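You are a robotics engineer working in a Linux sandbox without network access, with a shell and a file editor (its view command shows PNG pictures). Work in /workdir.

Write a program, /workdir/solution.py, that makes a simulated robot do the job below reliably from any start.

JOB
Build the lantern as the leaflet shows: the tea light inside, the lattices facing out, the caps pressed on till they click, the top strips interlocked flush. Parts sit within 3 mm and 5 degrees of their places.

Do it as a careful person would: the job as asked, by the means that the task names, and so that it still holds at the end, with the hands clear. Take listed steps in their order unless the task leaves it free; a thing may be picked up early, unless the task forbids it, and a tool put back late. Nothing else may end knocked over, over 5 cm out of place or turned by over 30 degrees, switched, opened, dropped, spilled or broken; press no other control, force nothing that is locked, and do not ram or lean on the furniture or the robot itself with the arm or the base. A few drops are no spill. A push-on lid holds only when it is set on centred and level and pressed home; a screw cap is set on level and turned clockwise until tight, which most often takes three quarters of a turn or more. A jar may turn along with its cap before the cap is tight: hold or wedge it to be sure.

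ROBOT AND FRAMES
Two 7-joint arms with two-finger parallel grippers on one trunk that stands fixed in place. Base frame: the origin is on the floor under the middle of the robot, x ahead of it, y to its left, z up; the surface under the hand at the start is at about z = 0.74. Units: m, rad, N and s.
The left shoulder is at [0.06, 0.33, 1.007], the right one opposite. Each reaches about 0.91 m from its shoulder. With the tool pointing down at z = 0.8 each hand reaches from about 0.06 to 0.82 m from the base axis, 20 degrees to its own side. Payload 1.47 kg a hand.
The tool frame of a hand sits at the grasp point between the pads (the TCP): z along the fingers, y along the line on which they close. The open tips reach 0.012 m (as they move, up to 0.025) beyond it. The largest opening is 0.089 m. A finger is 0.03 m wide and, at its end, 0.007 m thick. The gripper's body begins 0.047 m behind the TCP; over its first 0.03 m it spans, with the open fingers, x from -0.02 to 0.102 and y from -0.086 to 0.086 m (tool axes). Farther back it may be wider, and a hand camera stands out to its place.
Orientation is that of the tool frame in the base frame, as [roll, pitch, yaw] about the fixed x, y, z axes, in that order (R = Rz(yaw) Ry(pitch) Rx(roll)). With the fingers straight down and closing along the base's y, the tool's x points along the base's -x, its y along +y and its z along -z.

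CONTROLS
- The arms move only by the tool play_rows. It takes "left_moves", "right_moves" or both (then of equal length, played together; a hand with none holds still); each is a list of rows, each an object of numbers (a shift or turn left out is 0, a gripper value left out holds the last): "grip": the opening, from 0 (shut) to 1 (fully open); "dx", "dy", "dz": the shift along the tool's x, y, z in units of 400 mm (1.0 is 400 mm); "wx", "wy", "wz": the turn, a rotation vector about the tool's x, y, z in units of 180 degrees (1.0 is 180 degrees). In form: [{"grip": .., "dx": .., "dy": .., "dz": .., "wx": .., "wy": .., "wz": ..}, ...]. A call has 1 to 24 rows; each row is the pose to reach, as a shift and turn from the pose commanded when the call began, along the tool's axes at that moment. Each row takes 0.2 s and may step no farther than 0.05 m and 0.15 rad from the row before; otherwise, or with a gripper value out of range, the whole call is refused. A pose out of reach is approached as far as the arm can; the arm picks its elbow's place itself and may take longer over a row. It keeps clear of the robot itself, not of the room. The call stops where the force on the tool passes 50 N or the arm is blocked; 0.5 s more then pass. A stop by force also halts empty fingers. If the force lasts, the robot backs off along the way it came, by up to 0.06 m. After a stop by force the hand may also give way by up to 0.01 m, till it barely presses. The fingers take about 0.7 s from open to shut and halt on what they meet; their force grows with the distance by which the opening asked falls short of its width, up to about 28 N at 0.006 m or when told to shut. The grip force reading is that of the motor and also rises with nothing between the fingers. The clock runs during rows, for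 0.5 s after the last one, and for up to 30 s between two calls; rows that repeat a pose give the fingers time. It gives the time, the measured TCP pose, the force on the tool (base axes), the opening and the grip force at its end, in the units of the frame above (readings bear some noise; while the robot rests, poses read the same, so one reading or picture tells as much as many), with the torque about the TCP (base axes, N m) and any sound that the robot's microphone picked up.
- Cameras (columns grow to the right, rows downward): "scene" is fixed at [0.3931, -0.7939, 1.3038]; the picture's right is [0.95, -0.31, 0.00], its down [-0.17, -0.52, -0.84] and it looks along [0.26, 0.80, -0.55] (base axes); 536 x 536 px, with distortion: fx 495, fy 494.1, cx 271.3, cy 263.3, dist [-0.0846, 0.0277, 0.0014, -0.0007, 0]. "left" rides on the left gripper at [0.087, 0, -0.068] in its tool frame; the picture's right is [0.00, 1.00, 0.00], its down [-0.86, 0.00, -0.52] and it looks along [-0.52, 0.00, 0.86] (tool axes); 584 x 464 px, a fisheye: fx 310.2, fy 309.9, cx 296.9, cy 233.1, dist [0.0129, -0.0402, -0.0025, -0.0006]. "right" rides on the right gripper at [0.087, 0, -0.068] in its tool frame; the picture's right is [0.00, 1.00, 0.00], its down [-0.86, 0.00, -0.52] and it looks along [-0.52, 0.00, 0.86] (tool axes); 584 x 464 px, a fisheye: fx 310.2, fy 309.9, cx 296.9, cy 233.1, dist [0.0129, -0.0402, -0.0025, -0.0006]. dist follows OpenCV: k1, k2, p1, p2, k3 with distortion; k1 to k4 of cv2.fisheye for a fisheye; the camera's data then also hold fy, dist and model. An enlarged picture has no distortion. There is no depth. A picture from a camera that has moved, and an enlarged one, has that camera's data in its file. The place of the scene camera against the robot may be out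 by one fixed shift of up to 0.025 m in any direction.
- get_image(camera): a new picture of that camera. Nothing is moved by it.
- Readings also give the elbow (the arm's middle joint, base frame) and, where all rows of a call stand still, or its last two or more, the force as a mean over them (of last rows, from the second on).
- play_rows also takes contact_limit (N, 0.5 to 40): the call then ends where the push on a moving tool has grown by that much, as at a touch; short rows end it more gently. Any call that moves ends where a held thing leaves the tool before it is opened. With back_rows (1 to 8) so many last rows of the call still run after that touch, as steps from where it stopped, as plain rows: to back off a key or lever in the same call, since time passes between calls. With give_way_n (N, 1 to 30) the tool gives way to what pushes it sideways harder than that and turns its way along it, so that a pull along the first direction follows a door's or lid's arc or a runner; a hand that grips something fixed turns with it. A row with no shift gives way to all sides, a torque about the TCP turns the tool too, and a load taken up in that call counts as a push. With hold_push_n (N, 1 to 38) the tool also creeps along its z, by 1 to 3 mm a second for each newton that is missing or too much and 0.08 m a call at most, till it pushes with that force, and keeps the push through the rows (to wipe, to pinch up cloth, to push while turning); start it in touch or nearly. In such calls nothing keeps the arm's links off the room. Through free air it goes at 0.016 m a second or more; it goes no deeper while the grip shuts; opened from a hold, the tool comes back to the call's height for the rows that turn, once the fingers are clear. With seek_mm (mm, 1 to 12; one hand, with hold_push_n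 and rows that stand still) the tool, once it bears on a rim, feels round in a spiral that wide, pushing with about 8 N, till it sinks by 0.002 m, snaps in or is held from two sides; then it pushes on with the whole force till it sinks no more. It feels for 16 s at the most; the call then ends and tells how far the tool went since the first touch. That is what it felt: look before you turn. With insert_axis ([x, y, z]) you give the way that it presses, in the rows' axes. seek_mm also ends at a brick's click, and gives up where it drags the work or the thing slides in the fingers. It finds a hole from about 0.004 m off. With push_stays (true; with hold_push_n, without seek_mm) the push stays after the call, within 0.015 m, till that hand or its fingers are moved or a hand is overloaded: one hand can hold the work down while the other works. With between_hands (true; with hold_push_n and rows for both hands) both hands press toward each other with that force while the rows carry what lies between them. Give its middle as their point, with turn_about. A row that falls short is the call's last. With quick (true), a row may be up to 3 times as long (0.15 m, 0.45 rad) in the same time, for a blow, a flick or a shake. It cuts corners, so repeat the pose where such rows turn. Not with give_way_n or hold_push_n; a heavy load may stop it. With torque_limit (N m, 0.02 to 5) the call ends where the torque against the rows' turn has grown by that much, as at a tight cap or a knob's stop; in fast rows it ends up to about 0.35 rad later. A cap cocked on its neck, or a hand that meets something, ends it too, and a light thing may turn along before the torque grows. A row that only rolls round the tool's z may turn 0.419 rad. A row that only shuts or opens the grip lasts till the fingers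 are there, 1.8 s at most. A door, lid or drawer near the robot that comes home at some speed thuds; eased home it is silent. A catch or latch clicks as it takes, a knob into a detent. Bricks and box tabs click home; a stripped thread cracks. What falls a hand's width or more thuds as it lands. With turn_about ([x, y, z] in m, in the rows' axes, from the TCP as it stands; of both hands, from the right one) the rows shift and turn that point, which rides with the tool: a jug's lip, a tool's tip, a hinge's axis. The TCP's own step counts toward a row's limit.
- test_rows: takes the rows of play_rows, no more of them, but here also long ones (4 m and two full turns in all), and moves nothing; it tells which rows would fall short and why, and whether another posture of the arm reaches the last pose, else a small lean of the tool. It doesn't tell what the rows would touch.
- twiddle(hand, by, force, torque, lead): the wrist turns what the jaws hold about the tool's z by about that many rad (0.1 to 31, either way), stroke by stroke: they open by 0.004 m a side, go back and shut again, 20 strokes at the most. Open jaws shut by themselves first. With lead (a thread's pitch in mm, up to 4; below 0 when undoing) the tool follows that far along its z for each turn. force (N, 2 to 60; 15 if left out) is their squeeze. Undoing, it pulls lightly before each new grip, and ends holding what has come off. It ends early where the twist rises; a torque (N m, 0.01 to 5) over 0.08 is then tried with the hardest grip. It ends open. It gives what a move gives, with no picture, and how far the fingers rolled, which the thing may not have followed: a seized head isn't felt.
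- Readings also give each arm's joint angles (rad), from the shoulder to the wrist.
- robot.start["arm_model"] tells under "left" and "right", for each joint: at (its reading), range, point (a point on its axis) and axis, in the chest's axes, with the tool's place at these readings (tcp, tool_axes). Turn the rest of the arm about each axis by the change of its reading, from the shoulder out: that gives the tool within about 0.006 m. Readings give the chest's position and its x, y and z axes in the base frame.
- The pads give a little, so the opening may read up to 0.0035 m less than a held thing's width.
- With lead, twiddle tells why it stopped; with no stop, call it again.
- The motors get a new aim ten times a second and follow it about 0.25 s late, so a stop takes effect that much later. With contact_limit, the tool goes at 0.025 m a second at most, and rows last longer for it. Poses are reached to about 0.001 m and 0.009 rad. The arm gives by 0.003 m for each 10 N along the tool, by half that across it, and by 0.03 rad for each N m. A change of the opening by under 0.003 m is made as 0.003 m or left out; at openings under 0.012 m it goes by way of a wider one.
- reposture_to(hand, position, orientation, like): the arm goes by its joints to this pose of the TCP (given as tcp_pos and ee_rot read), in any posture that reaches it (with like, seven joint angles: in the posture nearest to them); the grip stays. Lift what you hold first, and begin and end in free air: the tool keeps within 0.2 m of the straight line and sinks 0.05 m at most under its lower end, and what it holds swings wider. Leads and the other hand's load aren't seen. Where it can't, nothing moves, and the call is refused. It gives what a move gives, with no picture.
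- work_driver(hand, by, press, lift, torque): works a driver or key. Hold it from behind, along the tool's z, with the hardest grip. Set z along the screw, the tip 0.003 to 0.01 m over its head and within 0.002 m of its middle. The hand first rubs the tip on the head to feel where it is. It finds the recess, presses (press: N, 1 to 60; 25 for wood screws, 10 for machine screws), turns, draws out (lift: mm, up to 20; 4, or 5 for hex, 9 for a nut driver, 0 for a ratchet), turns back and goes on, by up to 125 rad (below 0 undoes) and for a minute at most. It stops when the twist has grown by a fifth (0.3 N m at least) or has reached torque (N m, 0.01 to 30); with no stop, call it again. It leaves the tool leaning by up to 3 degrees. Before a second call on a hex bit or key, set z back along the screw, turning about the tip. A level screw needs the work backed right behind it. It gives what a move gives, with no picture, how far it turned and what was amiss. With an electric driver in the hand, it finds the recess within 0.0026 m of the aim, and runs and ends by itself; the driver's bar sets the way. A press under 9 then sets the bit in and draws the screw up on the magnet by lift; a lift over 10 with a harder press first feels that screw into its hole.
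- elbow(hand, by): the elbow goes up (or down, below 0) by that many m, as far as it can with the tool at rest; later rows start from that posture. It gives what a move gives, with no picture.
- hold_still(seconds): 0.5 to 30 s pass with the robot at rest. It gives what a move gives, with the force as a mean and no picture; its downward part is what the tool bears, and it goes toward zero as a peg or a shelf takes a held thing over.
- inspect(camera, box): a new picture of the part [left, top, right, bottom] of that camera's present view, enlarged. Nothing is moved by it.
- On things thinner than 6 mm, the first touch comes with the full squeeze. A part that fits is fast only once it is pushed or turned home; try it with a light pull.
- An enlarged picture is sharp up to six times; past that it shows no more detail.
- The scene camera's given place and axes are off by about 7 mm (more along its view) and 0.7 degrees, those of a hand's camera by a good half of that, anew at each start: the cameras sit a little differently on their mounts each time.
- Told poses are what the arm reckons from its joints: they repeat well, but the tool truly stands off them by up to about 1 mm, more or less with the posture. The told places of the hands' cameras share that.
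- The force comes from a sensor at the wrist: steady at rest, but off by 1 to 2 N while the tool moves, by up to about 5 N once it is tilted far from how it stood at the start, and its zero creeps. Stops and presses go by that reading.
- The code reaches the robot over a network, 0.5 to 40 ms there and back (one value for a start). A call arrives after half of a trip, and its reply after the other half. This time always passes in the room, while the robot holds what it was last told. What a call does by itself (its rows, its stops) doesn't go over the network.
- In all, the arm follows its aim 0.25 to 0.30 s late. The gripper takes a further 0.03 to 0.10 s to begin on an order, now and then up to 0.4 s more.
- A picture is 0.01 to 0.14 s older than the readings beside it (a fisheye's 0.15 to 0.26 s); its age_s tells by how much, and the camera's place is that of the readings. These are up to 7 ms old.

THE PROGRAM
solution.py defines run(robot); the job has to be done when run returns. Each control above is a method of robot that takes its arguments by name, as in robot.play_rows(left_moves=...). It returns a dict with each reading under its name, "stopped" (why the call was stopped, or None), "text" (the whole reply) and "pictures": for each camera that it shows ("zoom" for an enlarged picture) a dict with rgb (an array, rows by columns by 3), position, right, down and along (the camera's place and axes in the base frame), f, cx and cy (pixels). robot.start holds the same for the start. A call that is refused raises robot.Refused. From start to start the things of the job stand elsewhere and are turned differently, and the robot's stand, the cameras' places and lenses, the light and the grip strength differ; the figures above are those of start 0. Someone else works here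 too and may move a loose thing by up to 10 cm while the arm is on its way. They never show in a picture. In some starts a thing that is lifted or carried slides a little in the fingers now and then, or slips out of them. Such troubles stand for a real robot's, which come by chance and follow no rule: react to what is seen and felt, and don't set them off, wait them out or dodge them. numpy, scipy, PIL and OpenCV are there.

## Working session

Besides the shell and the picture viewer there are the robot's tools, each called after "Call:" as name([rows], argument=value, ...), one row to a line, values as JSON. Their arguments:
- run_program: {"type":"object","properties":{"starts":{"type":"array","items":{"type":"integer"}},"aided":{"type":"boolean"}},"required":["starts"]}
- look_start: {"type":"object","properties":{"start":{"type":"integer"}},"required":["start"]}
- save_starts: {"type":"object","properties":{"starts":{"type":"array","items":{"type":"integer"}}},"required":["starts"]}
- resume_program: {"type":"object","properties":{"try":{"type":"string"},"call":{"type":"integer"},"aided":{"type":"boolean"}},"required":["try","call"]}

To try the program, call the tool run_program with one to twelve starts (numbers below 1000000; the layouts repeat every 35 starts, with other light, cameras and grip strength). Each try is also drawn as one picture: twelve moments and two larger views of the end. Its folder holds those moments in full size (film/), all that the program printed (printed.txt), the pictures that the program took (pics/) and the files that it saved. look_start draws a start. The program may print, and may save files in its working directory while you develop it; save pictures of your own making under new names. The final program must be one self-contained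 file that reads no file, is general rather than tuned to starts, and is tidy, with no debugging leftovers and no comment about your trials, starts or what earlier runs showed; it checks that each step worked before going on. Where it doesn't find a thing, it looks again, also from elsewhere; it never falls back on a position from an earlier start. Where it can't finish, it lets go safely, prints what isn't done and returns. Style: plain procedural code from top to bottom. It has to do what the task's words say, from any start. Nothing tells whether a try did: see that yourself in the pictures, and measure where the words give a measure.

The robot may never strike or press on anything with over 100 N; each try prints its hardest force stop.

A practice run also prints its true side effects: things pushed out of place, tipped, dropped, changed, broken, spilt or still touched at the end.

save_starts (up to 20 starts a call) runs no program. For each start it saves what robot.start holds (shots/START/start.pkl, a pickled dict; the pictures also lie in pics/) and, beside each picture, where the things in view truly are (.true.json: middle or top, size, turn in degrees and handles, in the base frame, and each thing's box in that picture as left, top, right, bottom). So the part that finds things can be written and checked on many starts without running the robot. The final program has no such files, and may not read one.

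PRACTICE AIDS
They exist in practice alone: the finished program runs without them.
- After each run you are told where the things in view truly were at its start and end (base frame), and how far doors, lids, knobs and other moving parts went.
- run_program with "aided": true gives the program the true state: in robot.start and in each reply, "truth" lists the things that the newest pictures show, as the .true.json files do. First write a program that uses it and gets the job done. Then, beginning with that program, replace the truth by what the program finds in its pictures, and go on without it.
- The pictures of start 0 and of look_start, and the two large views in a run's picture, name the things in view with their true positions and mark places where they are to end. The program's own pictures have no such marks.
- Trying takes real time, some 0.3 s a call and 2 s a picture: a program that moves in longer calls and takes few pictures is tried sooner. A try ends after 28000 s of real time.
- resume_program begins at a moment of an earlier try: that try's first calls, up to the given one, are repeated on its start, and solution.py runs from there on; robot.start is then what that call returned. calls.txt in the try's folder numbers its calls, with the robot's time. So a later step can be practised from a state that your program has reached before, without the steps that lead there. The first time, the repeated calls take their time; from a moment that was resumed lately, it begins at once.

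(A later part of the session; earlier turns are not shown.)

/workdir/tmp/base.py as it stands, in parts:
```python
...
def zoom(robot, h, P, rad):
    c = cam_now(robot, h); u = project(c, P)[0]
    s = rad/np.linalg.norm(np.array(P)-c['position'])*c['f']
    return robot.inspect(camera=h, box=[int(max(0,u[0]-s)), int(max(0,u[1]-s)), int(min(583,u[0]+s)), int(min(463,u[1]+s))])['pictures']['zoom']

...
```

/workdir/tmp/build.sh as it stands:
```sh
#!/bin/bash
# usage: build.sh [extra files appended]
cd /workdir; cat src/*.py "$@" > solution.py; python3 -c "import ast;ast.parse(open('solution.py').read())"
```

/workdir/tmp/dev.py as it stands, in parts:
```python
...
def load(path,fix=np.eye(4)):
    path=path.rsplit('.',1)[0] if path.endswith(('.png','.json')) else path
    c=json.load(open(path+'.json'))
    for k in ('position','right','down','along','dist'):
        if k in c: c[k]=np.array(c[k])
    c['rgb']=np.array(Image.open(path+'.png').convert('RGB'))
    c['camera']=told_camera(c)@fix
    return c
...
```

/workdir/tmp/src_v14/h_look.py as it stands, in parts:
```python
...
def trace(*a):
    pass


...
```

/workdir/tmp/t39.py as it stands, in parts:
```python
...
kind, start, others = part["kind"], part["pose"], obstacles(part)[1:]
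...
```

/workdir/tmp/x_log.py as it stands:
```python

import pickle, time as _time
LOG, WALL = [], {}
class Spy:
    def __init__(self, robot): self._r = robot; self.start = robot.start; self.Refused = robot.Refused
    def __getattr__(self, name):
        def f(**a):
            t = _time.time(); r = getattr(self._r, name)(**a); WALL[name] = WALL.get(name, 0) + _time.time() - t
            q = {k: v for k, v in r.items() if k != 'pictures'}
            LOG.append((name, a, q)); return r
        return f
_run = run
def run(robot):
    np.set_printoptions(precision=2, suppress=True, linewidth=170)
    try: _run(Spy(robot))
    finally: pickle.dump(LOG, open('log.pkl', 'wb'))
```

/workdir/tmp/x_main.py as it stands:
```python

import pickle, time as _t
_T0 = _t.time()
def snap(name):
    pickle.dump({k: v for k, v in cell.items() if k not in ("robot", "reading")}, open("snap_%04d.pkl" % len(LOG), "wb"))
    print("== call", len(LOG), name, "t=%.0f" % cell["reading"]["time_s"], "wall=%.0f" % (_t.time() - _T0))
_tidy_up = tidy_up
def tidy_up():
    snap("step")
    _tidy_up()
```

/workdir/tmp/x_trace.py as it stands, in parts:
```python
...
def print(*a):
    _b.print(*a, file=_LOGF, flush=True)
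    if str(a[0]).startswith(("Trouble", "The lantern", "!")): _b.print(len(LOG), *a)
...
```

```bash
cd /workdir; cat runs/073_start17511/calls.txt | awk '{printf "%s:%s:%s ", $1,$2,substr($4,1,4)}' | fold -w 200 | head -40; ls runs/073_start17511/film
```

```text
1:4.6:play 2:7.3:play 3:11.9:play 4:15.1:play 5:18.2:play 6:18.2:get_ 7:22.9:play 8:22.9:get_ 9:27.5:play 10:27.5:get_ 11:31.5:play 12:31.6:get_ 13:35.5:play 14:35.6:get_ 15:40.4:play 16:40.4:get_ 17:
42.2:play 18:42.2:get_ 19:46.9:play 20:46.9:get_ 21:51.4:play 22:54.4:play 23:54.4:get_ 24:59.0:play 25:59.0:get_ 26:63.6:play 27:63.7:get_ 28:67.7:play 29:67.7:get_ 30:71.7:play 31:71.7:get_ 32:76.5:
play 33:76.6:get_ 34:78.4:play 35:78.4:get_ 36:83.0:play 37:83.0:get_ 38:102.5:play 39:103.3:play 40:103.3:insp 41:112.8:play 42:114.5:play 43:120.4:play 44:123.4:play 45:123.4:insp 46:124.6:play 47:1
26.3:play 48:127.3:play 49:128.3:play 50:130.9:play 51:130.9:insp 52:132.1:play 53:132.9:play 54:132.9:insp 55:133.9:play 56:136.4:play 57:137.4:play 58:139.0:play 59:139.0:insp 60:144.5:play 61:145.9
:play 62:145.9:insp 63:147.1:play 64:149.1:play 65:150.1:play 66:151.6:play 67:157.4:play 68:158.7:play 69:158.7:insp 70:160.0:play 71:160.1:insp 72:161.2:play 73:161.3:insp 74:162.5:play 75:165.9:pla
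y 76:166.9:play 77:168.5:play 78:168.5:insp 79:174.3:play 80:175.2:play 81:180.9:play 82:180.9:insp 83:182.1:play 84:184.0:play 85:185.2:play 86:186.8:play 87:189.2:play 88:193.8:play 89:198.6:play 90
:198.7:insp 91:202.0:play 92:202.1:insp 93:204.8:play 94:206.6:play 95:207.6:play 96:209.2:play 97:210.6:play 98:210.7:insp 99:215.5:play 100:218.7:play 101:218.7:get_ 102:223.3:play 103:223.3:get_ 10
4:228.0:play 105:228.0:get_ 106:232.0:play 107:232.1:get_ 108:236.1:play 109:236.1:get_ 110:240.9:play 111:241.0:get_ 112:242.8:play 113:242.8:get_ 114:247.4:play 115:247.5:get_ 116:252.0:play 117:255
.2:play 118:255.3:get_ 119:259.9:play 120:259.9:get_ 121:264.9:play 122:265.0:get_ 123:269.0:play 124:269.0:get_ 125:273.1:play 126:273.1:get_ 127:277.9:play 128:277.9:get_ 129:279.8:play 130:279.8:ge
t_ 131:284.4:play 132:284.4:get_ 133:300.9:play 134:304.9:play 135:305.0:get_ 136:309.0:play 137:313.4:play 138:313.5:insp 139:317.9:play 140:318.0:insp 141:323.5:play 142:328.5:play 143:328.5:insp 14
4:345.5:play 145:345.5:insp 146:351.1:play 147:353.1:play 148:354.3:repo 149:359.7:play 150:359.7:insp 151:365.4:play 152:367.2:play 153:367.2:insp 154:372.8:play 155:375.4:play 156:380.6:play 157:380
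.6:insp 158:405.3:play 159:411.5:play 160:412.5:play 161:412.5:insp 162:413.9:play 163:415.6:play 164:416.6:play 165:418.2:play 166:426.8:play 167:427.7:play 168:429.7:repo 169:433.8:play 170:433.8:ge
t_ 171:434.9:play 172:436.4:play 173:437.4:play 174:439.0:play 175:442.8:play 176:442.8:get_ 177:446.5:play 178:451.9:play 179:452.0:insp 180:457.4:play 181:462.6:play 182:462.6:insp 183:467.7:play 18
4:473.1:play 185:475.3:play 186:475.3:insp 187:494.5:play 188:495.9:play 189:501.7:play 190:502.5:play 191:502.5:insp 192:503.7:play 193:505.5:play 194:506.4:play 195:508.0:play 196:512.7:play 197:512
.7:insp 198:514.0:play 199:514.0:insp 200:515.3:play 201:518.6:play 202:519.6:play 203:521.1:play 204:521.2:insp 205:527.0:play 206:528.2:play 207:533.7:play 208:533.7:insp 209:534.9:play 210:536.8:pl
ay 211:537.8:play 212:539.4:play 213:541.8:play 214:541.8:insp 215:543.2:play 216:544.0:play 217:544.0:insp 218:545.2:play 219:545.3:insp 220:546.5:play 221:549.7:play 222:551.1:play 223:552.7:play 22
4:552.7:insp 225:558.1:play 226:558.2:insp 227:559.4:play 228:561.4:play 229:562.3:play 230:563.9:play 231:568.2:play 232:568.2:insp 233:569.4:play 234:570.2:play 235:570.2:insp 236:571.4:play 237:571
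.5:insp 238:572.7:play 239:572.7:insp 240:573.9:play 241:577.3:play 242:578.3:play 243:579.9:play 244:579.9:insp 245:585.3:play 246:586.7:repo 247:592.4:play 248:592.4:insp 249:593.6:play 250:595.5:pl
ay 251:596.5:play 252:598.1:play 253:602.1:play 254:602.2:insp 255:603.7:play 256:607.3:play 257:607.3:insp 258:609.3:play 259:611.3:play 260:616.5:play 261:617.8:play 262:618.8:play 263:620.4:play 26
4:620.4:insp 265:624.5:play 266:624.5:insp 267:625.6:play 268:627.6:play 269:628.6:play 270:630.2:play 271:635.6:play 272:636.4:play 273:636.5:insp 274:638.0:play 275:641.5:play 276:641.6:insp 277:643
.1:play 278:645.0:play 279:650.2:play 280:651.9:play 281:652.9:play 282:654.5:play 283:654.5:insp 284:659.7:play 285:659.7:insp 286:660.7:play 287:662.7:play 288:663.9:play 289:665.5:play 290:670.3:pl
ay 291:670.3:insp 292:671.9:play 293:675.5:play 294:675.5:insp 295:677.0:play 296:677.0:insp 297:678.6:play 298:680.5:play 299:685.7:play 300:687.6:play 301:688.6:play 302:690.2:play 303:690.2:insp 30
4:694.6:play 305:694.7:insp 306:698.3:play 307:701.1:play 308:701.2:get_ 309:705.8:play 310:705.8:get_ 311:710.5:play 312:710.5:get_ 313:714.5:play 314:714.6:get_ 315:718.6:play 316:718.6:get_ 317:723
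.5:play 318:723.5:get_ 319:725.3:play 320:725.3:get_ 321:730.0:play 322:730.0:get_ 323:735.2:play 324:738.0:play 325:738.0:get_ 326:742.7:play 327:742.7:get_ 328:747.3:play 329:747.4:get_ 330:751.4:pl
ay 331:751.4:get_ 332:755.5:play 333:755.5:get_ 334:760.3:play 335:760.3:get_ 336:762.2:play 337:762.2:get_ 338:766.8:play 339:766.8:get_ 340:783.0:play 341:783.1:insp 342:785.3:play 343:785.4:insp 34
4:790.4:play 345:790.5:insp 346:795.9:play 347:798.1:play 348:798.1:insp 349:811.1:play 350:811.1:get_ 351:813.4:play 352:813.4:insp 353:818.0:play 354:818.1:insp 355:821.1:play 356:821.1:get_ 357:833
.3:play 358:833.3:get_ 359:836.4:play 360:836.4:insp 361:841.7:play 362:841.7:insp 363:845.2:play 364:845.2:get_ 365:856.8:play 366:856.9:get_ 367:859.9:play 368:860.0:insp 369:865.2:play 370:865.2:in
sp 371:868.7:play 372:868.7:get_ 373:881.9:play 374:881.9:insp 375:887.4:play 376:888.2:play 377:888.2:insp 378:923.0:play 00_0s.png
01_32s.png
02_72s.png
03_120s.png
04_157s.png
05_199s.png
06_269s.png
07_346s.png
08_452s.png
09_580s.png
10_760s.png
11_923s.png
```

View /workdir/runs/073_start17511/film.png

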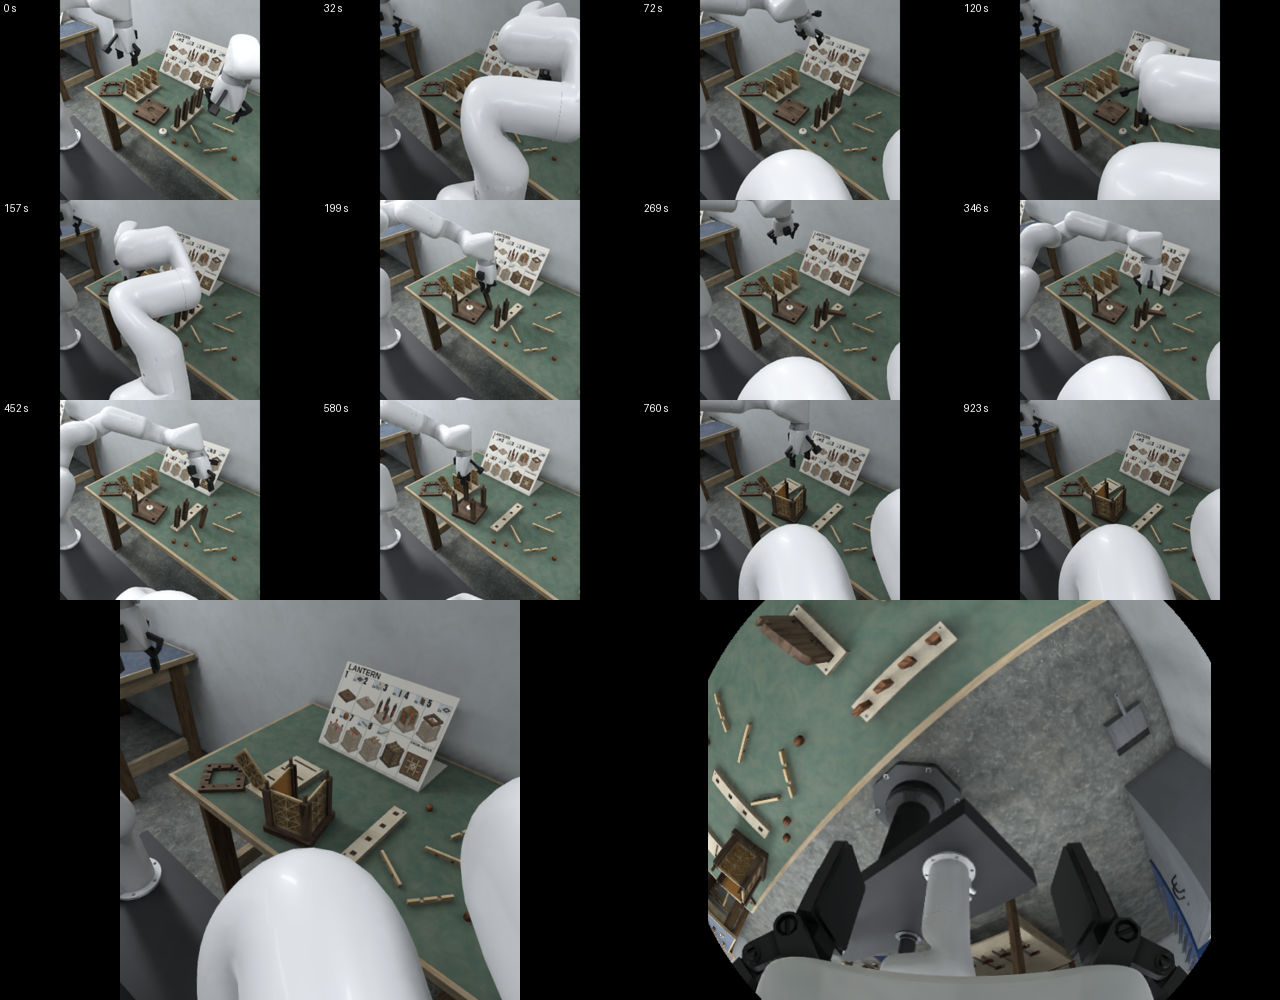

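```bash
cd /workdir && ls runs/073_start17511/pics | grep png | sed -n 15,36p | tr '\n' ' '; python - <<'E'
from PIL import Image
import glob
d='runs/073_start17511/'
z=[f for f in sorted(glob.glob(d+'pics/*zoom.png'))][5:12]
print(z)
ims=[Image.open(d+'film/'+n).convert('RGB').crop((60,100,460,500)) for n in ['04_157s.png','05_199s.png','06_269s.png']]+[Image.open(f).convert('RGB') for f in z[2:]]
W=400
out=Image.new('RGB',(W*4,W*2))
for k,i in enumerate(ims[:8]):
    i.thumbnail((W,W)); out.paste(i,((k%4)*W,(k//4)*W))
out.save('tmp/v.png')
E
cat > tmp/x_stop.py <<'E'

_fit_next = fit_next
class Done(BaseException): pass
def fit_next(kind):
    if len(LOG) > 95: raise Done()
    _fit_next(kind)
_find_again = find_again
def find_again():
    if len(LOG) > 95: raise Done()
    _find_again()
_run2 = run
def run(robot):
    try: _run2(robot)
    except Done: print("stopped early")
E
bash tmp/build.sh tmp/x_main.py tmp/x_trace.py tmp/x_log.py tmp/x_stop.py
```

```text
037_left.png 040_left.png 042_left.png 045_left.png 047_left.png 051_zoom.png 058_zoom.png 065_zoom.png 068_zoom.png 074_zoom.png 078_zoom.png 086_zoom.png 088_zoom.png 090_zoom.png 096_zoom.png 101_zoom.png 111_zoom.png 113_zoom.png 120_zoom.png 123_right.png 126_right.png 128_right.png ['runs/073_start17511/pics/078_zoom.png', 'runs/073_start17511/pics/086_zoom.png', 'runs/073_start17511/pics/088_zoom.png', 'runs/073_start17511/pics/090_zoom.png', 'runs/073_start17511/pics/096_zoom.png', 'runs/073_start17511/pics/101_zoom.png', 'runs/073_start17511/pics/111_zoom.png']
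```

View /workdir/tmp/v.png

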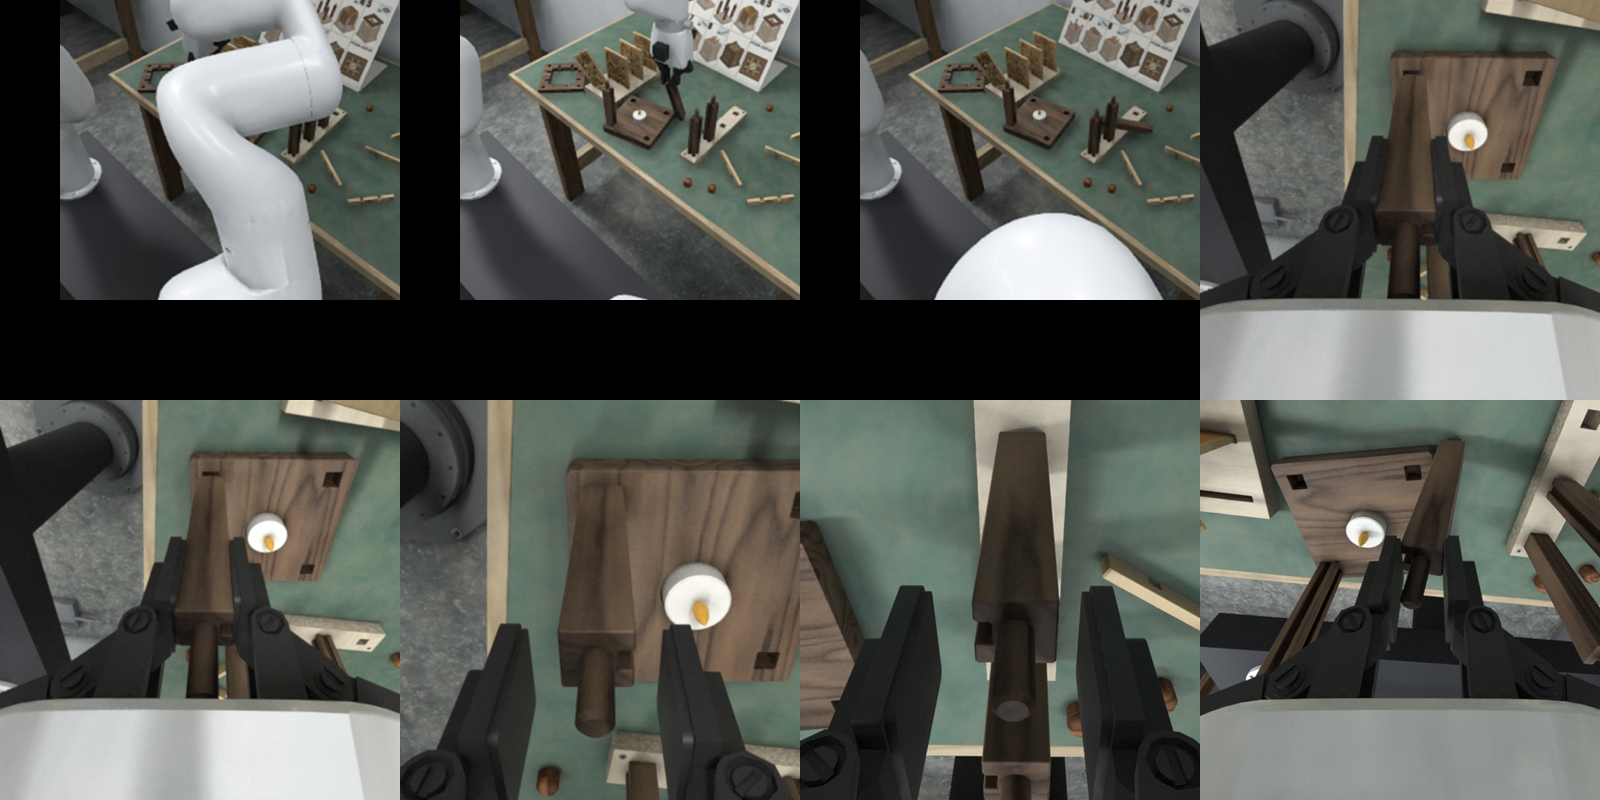

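Call:
run_program(starts=[17511], aided=true)

```text
start 17511: the program ran to its end; ended at 262 s after 105 calls; force stops 0; side effects: none; picture: runs/074_start17511/film.png
truly, at the start (base frame, m): 
truly, at the end (base frame, m): 
45 Trouble: the light is not where it was
```

```bash
cd /workdir && cat runs/074_start17511/trace.txt | cut -c1-150 | head -60; cat > solution.py <<'E'
def run(robot):
    for k, v in robot.start.items():
        if k in ("time_s", "stopped", "heard") or k.startswith("left"): print(k, v)
    r = robot.get_image(camera="scene"); r = robot.get_image(camera="left")
E
```

```text
== call 4 step t=15 wall=9
  side upper strip -27
  side lower strip 35
  side lower strip 2
  side lower strip 35
  grooves [-1.   -2.   -0.06  4.  ]
  grooves [-1.   -2.    3.94  4.  ]
  post 2
  grooves [-1.    2.4   3.35 -4.  ]
  post 1
  grooves [-1.  4.  6. -3.]
  post 1
  grooves [ 0.   -1.    7.29  4.  ]
  post 2
  lattice 0 0 -119 418 0.57
  lattice 53 87 -31 238 0.57
  lattice 217 585 0 0 0.57
  lattice 285 695 0 0 0.57
== call 40 step t=103 wall=83
site [0.47 0.16] [0.47 0.16]
== call 40 step t=103 wall=83
    #1 light m=0.22 [24.09  0.57  3.37  0.1  -0.13 -0.  ]
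Trouble: the light is not where it was
== call 45 step t=122 wall=93
  spots [[0.437, 0.048, 0.76], [0.431, -0.702, 0.915], [0.501, -0.716, 0.924]] [28.15  6.49  5.29]
  filling 0.67 41
  filling -0.28 30
  filling 0.12 28
  filling 0.39 24
  unwind left [-1.08 -0.32  0.24  1.92  0.07  1.54 -0.16] 1.0
  filling 0.75 42
  fits [1.03 1.03 1.03 1.02 0.99 0.99 0.99 0.99] 1.03
    #2 light m=1.03 [-0. -0.  0. -0.  0.  0.]
    #3 light m=1.03 [-0. -0.  0. -0.  0.  0.]
    #4 light m=1.03 [-0. -0.  0. -0.  0.  0.]
    #5 light m=1.03 [-0. -0.  0. -0.  0.  0.]
found light 1.03 [0.4371, 0.0475, 0.7599] [0. 0. 1.] False
    #6 light m=0.91 [ 0.25  0.19  1.98  0.04 -0.04 -0.  ]
  width 0.0372 [-0.1, 0.0, 0.4] 24.0
light right 0
    #7 lantern m=0.99 [ 1.32  0.36  0.12  0.   -0.15 -0.04]
    #7 light m=0.90 [ 0.61  0.68 -1.43 -0.07 -1.18  0.  ]
  align [ 0.91 -0.16 -4.59 10.33 21.86  0.  ]
    #8 lantern m=0.98 [ 0.09  0.03  0.11 -0.   -0.14 -0.02]
    #8 light m=0.91 [ 0.55  0.76 -1.49 -0.05 -1.14  0.  ]
  align [-0.15  0.17  0.43  5.04 13.38  0.  ]
  down 3 1.2 [0.2, -0.2, 0.7]
    #9 lantern m=0.99 [-0.19  0.24  0.18  0.06 -0.13  0.01]
    #9 light m=1.00 [-0.34  0.7   1.63 -0.25 -0.35 -0.  ]
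  seat 1.0 [-0.34  0.7   1.63 -0.25 -0.35 -0.  ]
== call 105 step t=262 wall=205
RSS 274
WALL {'play_rows': 130, 'get_image': 23, 'inspect': 7, 'reposture_to': 1}
stopped early
```

Call:
resume_program(try="073_start17511", call=87)

```text
start 17511: the program ran to its end; ended at 189 s after 2 calls; force stops 1, the hardest at 50 N; side effects: lamp post is still touched; picture: runs/075_start17511/film.png
truly, at the start (base frame, m): 
truly, at the end (base frame, m): 
stopped stopped in row 9 (left hand): the force on the tool passed its limit at 50 N (the readings are from after the stop); the commanded pose is now the measured one
time_s 189.2
left_tcp_pos [0.5333, 0.1122, 0.9088]
left_ee_rot [-3.142, 0.002, 0.148]
left_contact_force [-0.7, 0.6, 1.4]
left_moment [0.05, 0.0, -0.01]
left_width 0.0224
left_finger_force 24.6
left_joint angles [-0.093, 0.267, 0.565, 1.927, -0.168, 0.997, 0.698]
left_elbow [0.1819, 0.3129, 1.278]
left joints allow a turn about the tool's z of [4.189, -2.443]
```

Call:
resume_program(try="073_start17511", call=88)

```text
start 17511: the program ran to its end; ended at 194 s after 2 calls; force stops 1, the hardest at 50 N; side effects: lamp post is still touched; picture: runs/076_start17511/film.png
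truly, at the start (base frame, m): 
truly, at the end (base frame, m): 
stopped None
time_s 193.8
left_tcp_pos [0.3303, 0.6016, 1.1162]
left_ee_rot [3.136, 0.0, 0.696]
left_contact_force [0.1, -0.2, -0.9]
left_mean force [-0.07, 0.3, -0.6]
left_moment [0.04, 0.02, 0.0]
left_width 0.0224
left_finger_force 24.0
left_joint angles [-0.604, -0.312, -0.152, 1.927, -0.04, 1.524, -0.051]
left_elbow [0.022, 0.3129, 1.3019]
left joints allow a turn about the tool's z of [3.142, -3.316]
```

```bash
cd /workdir && python - <<'E'
from PIL import Image
import glob
f=sorted(glob.glob('runs/075_start17511/pics/*.png'))[-2:]+sorted(glob.glob('runs/076_start17511/pics/*.png'))[-2:]
print(f)
out=Image.new('RGB',(1500,1300))
for k,n in enumerate(f):
    i=Image.open(n).convert('RGB')
    if 'scene' in n: i=i.crop((60,60,460,420)).resize((720,648),Image.LANCZOS)
    else: i=i.resize((780,620),Image.LANCZOS)
    out.paste(i,((k%2)*720,(k//2)*650))
out.save('tmp/v.png')
import pickle,numpy as np
np.set_printoptions(precision=3,suppress=True)
c=pickle.load(open('runs/074_start17511/snap_0040.pkl','rb'))
for p in c['parts']:
    if p['kind'] in('post','panel','base'): print(p['kind'],p['pose'][:3,3],np.degrees(np.arctan2(p['pose'][1,0],p['pose'][0,0])).round())
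for T,h in c['fixtures']: print(T[:3,3],h)
E
```

```text
['runs/075_start17511/pics/109_scene.png', 'runs/075_start17511/pics/110_left.png', 'runs/076_start17511/pics/111_scene.png', 'runs/076_start17511/pics/112_left.png']
post [ 0.469 -0.02   0.758] 180.0
post [ 0.534 -0.02   0.758] 90.0
post [ 0.599 -0.02   0.758] 90.0
post [ 0.664 -0.02   0.758] 180.0
panel [0.48  0.328 0.745] -90.0
panel [0.54  0.328 0.745] -90.0
panel [0.6   0.328 0.745] -90.0
panel [0.66  0.328 0.745] -90.0
base [0.468 0.158 0.741] 8.0
[ 0.439 -0.577  0.791] [0.032 0.125 0.05 ]
[ 0.615 -0.494  0.811] [0.04  0.091 0.07 ]
[ 0.596 -0.693  0.821] [0.067 0.068 0.08 ]
[ 0.884 -0.658  0.891] [0.114 0.102 0.15 ]
[0.91  0.196 0.856] [0.03  0.212 0.15 ]
[0.942 0.195 0.801] [0.059 0.212 0.06 ]
[ 0.566 -0.02   0.749] [0.122 0.023 0.009]
[0.57  0.328 0.749] [0.113 0.062 0.009]
```

View /workdir/tmp/v.png

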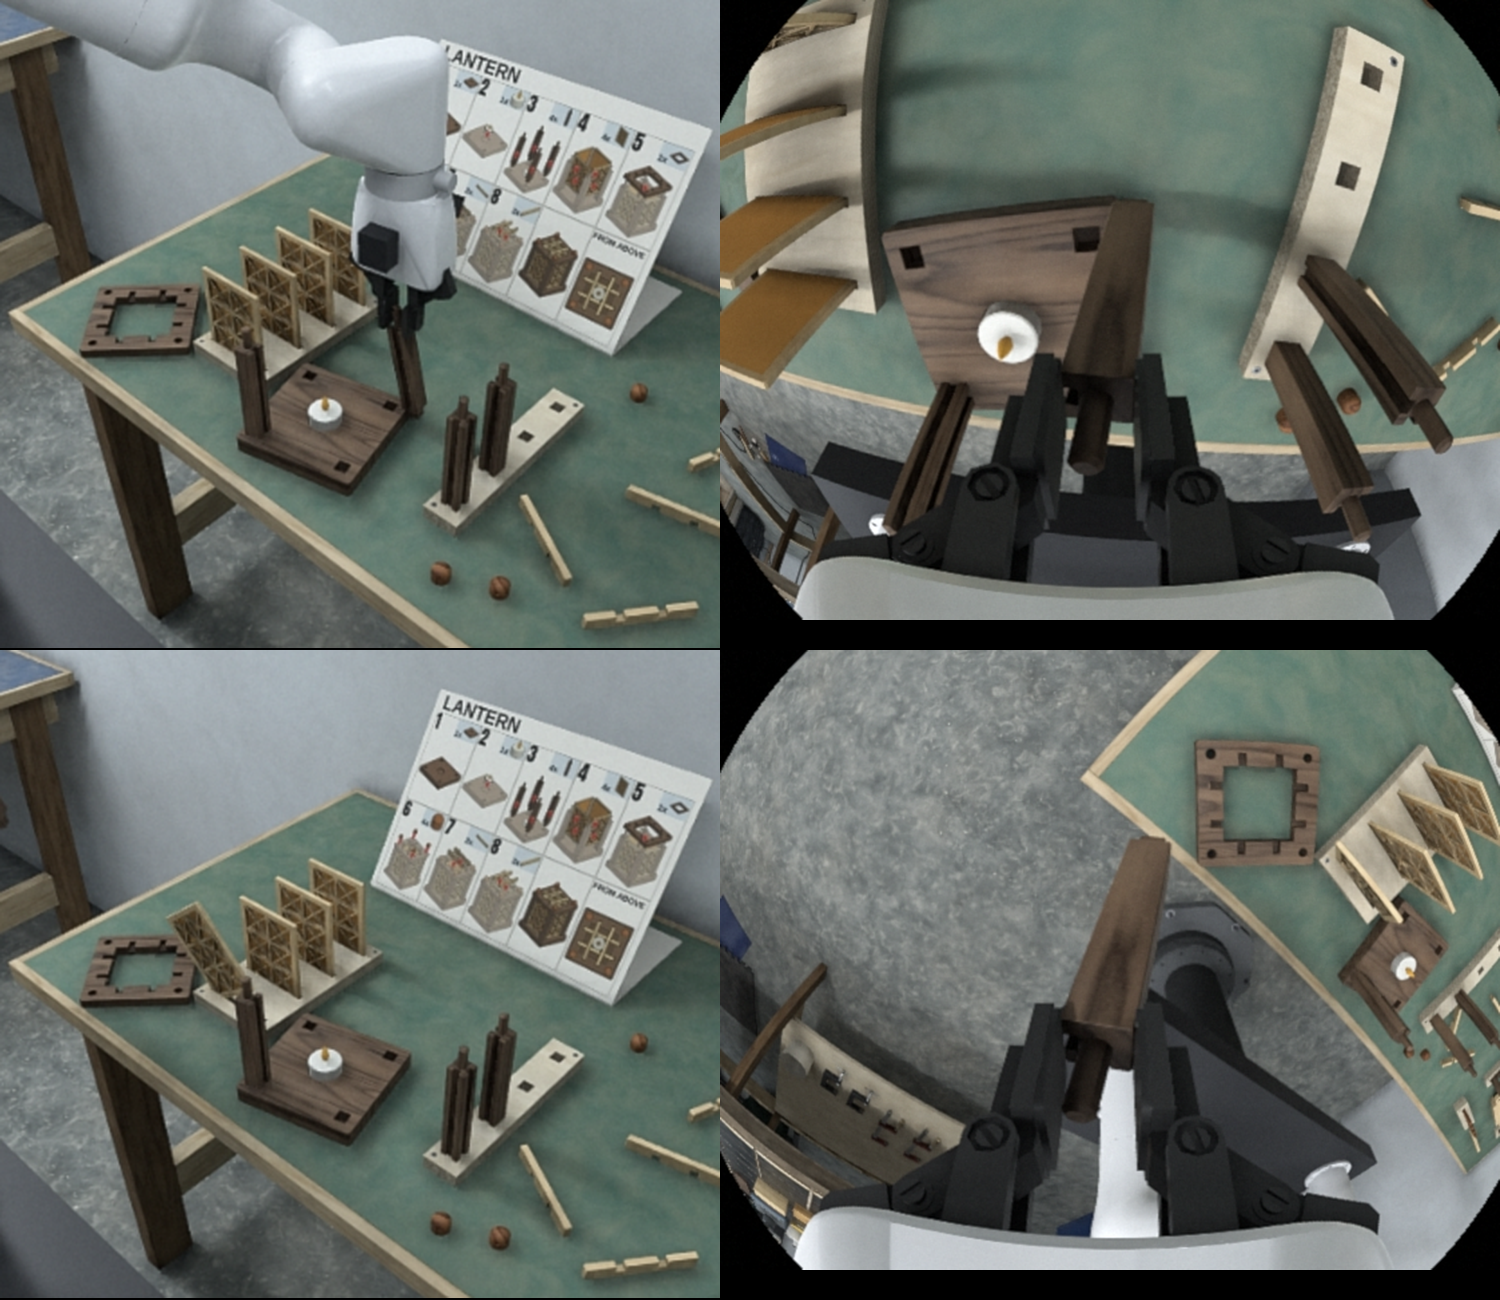

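```bash
cd /workdir && python - <<'E'
import glob,re,numpy as np,collections
D=collections.defaultdict(list)
for f in sorted(glob.glob('runs/0[2-6]*/trace.txt')):
    L=open(f).read().split('\n')
    for k,l in enumerate(L):
        if l.startswith('  align') or 'does not sit in the fingers' in l:
            m=re.match(r'\s+#\d+ (\S+) m=(\S+) \[(.*)\]',L[k-1])
            if m:
                v=[float(x) for x in m.group(3).split()]
                D[m.group(1)].append((v,float(m.group(2)),f[5:21],k))
for kind,v in D.items():
    big=[a for a in v if np.linalg.norm(a[0][:3])>6 or a[1]<0.55]
    print(kind,len(v),len(big))
    for a in big[:22]: print('   ',np.round(a[0],0),a[1:])
E
```

```text
light 253 0
post 1285 14
    [ 2.  2. 11. -1.  4. -0.] (0.79, '023_start111/tra', 57)
    [-5. -0.  5.  1. -3.  0.] (0.96, '023_start111/tra', 60)
    [-0.  0. 20.  0.  0.  0.] (0.99, '023_start111/tra', 105)
    [-0.  1. 20.  0.  0. -0.] (0.94, '024_start37/trac', 113)
    [-1.  1. 13.  0.  1.  0.] (0.94, '029_start38/trac', 55)
    [ 3.  0. 16.  1. -1. -0.] (0.84, '029_start48/trac', 41)
    [-4.  0. 23.  0. -1.  0.] (0.93, '032_start145/tra', 44)
    [-2.  1. 10.  0.  1. -0.] (0.95, '032_start157/tra', 70)
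    [-1.  1. 22.  0. -0. -0.] (0.94, '035_start218/tra', 87)
    [ 1.  1. 11. -0. -3.  1.] (0.98, '037_start283/tra', 128)
    [-0.  2. 34. -3. -2.  0.] (0.95, '052_start336/tra', 61)
    [-6.  1.  4.  0.  2. -0.] (0.88, '053_start391/tra', 69)
    [ 5.  0. -4. -0. -2.  0.] (0.9, '053_start391/tra', 88)
    [-2.  1. 10.  0.  0.  0.] (0.96, '053_start419/tra', 63)
panel 1531 24
    [ 4.  1. 10. -0. -0. -1.] (0.93, '020_start79/trac', 109)
    [ 3.  0. 14.  0.  2. -0.] (0.95, '020_start79/trac', 153)
    [ 1.  2. 13.  0.  1. -0.] (1.0, '023_start104/tra', 149)
    [ 1.  0. 24.  0.  1.  0.] (0.97, '023_start123/tra', 121)
    [-3.  0. 21. -0. -1. -0.] (0.95, '023_start123/tra', 146)
    [ -3.   0. -10.   0.   5.  -0.] (0.94, '023_start123/tra', 176)
    [-2.  0. 17. -0.  0. -0.] (0.9, '024_start48/trac', 321)
    [ 1.  2. 11.  0. -1. -0.] (0.98, '024_start55/trac', 207)
    [ 1.  2. 21.  0. -1. -0.] (0.97, '024_start55/trac', 229)
    [-4.  0. 35.  0. -8.  0.] (0.87, '032_start145/tra', 369)
    [ 1.  1. 30.  0. -3. -0.] (0.98, '032_start156/tra', 168)
    [-2.  1. 24.  0. -1.  0.] (1.0, '034_start142/tra', 162)
    [ 1.  0. 27.  0. -2.  0.] (0.95, '034_start144/tra', 308)
    [13.  1. -0.  0. -0. -0.] (0.96, '034_start155/tra', 321)
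    [ 2.  1. 22.  0.  2. -0.] (0.97, '035_start213/tra', 106)
    [-3.  1. 15.  0.  1. -0.] (0.84, '035_start234/tra', 186)
    [ 2.  1. 18.  0. -2. -0.] (0.99, '037_start291/tra', 159)
    [ 3.  1. 11. -0.  1. -0.] (1.0, '042_start287/tra', 56)
    [ 2.  2. 10.  0. -0. -0.] (0.92, '043_start317/tra', 252)
    [-0.  2.  8. -0. -0. -1.] (0.95, '043_start318/tra', 204)
    [-1.  1. 20.  0.  1.  0.] (0.98, '052_start357/tra', 174)
    [ 1.  1. 18.  0.  0. -0.] (0.93, '053_start386/tra', 113)
frame 212 1
    [-0.  1.  7. -1. -0.  0.] (0.92, '053_start397/tra', 213)
cap 902 0
lower_strip 381 0
upper_strip 452 3
    [-6.  1.  3.  0. -1. -0.] (0.98, '020_start88/trac', 381)
    [-4.  0.  6. -0. -1.  0.] (0.99, '032_start157/tra', 625)
    [-3.  0.  5. -0. -2. -0.] (0.99, '035_start234/tra', 397)
```

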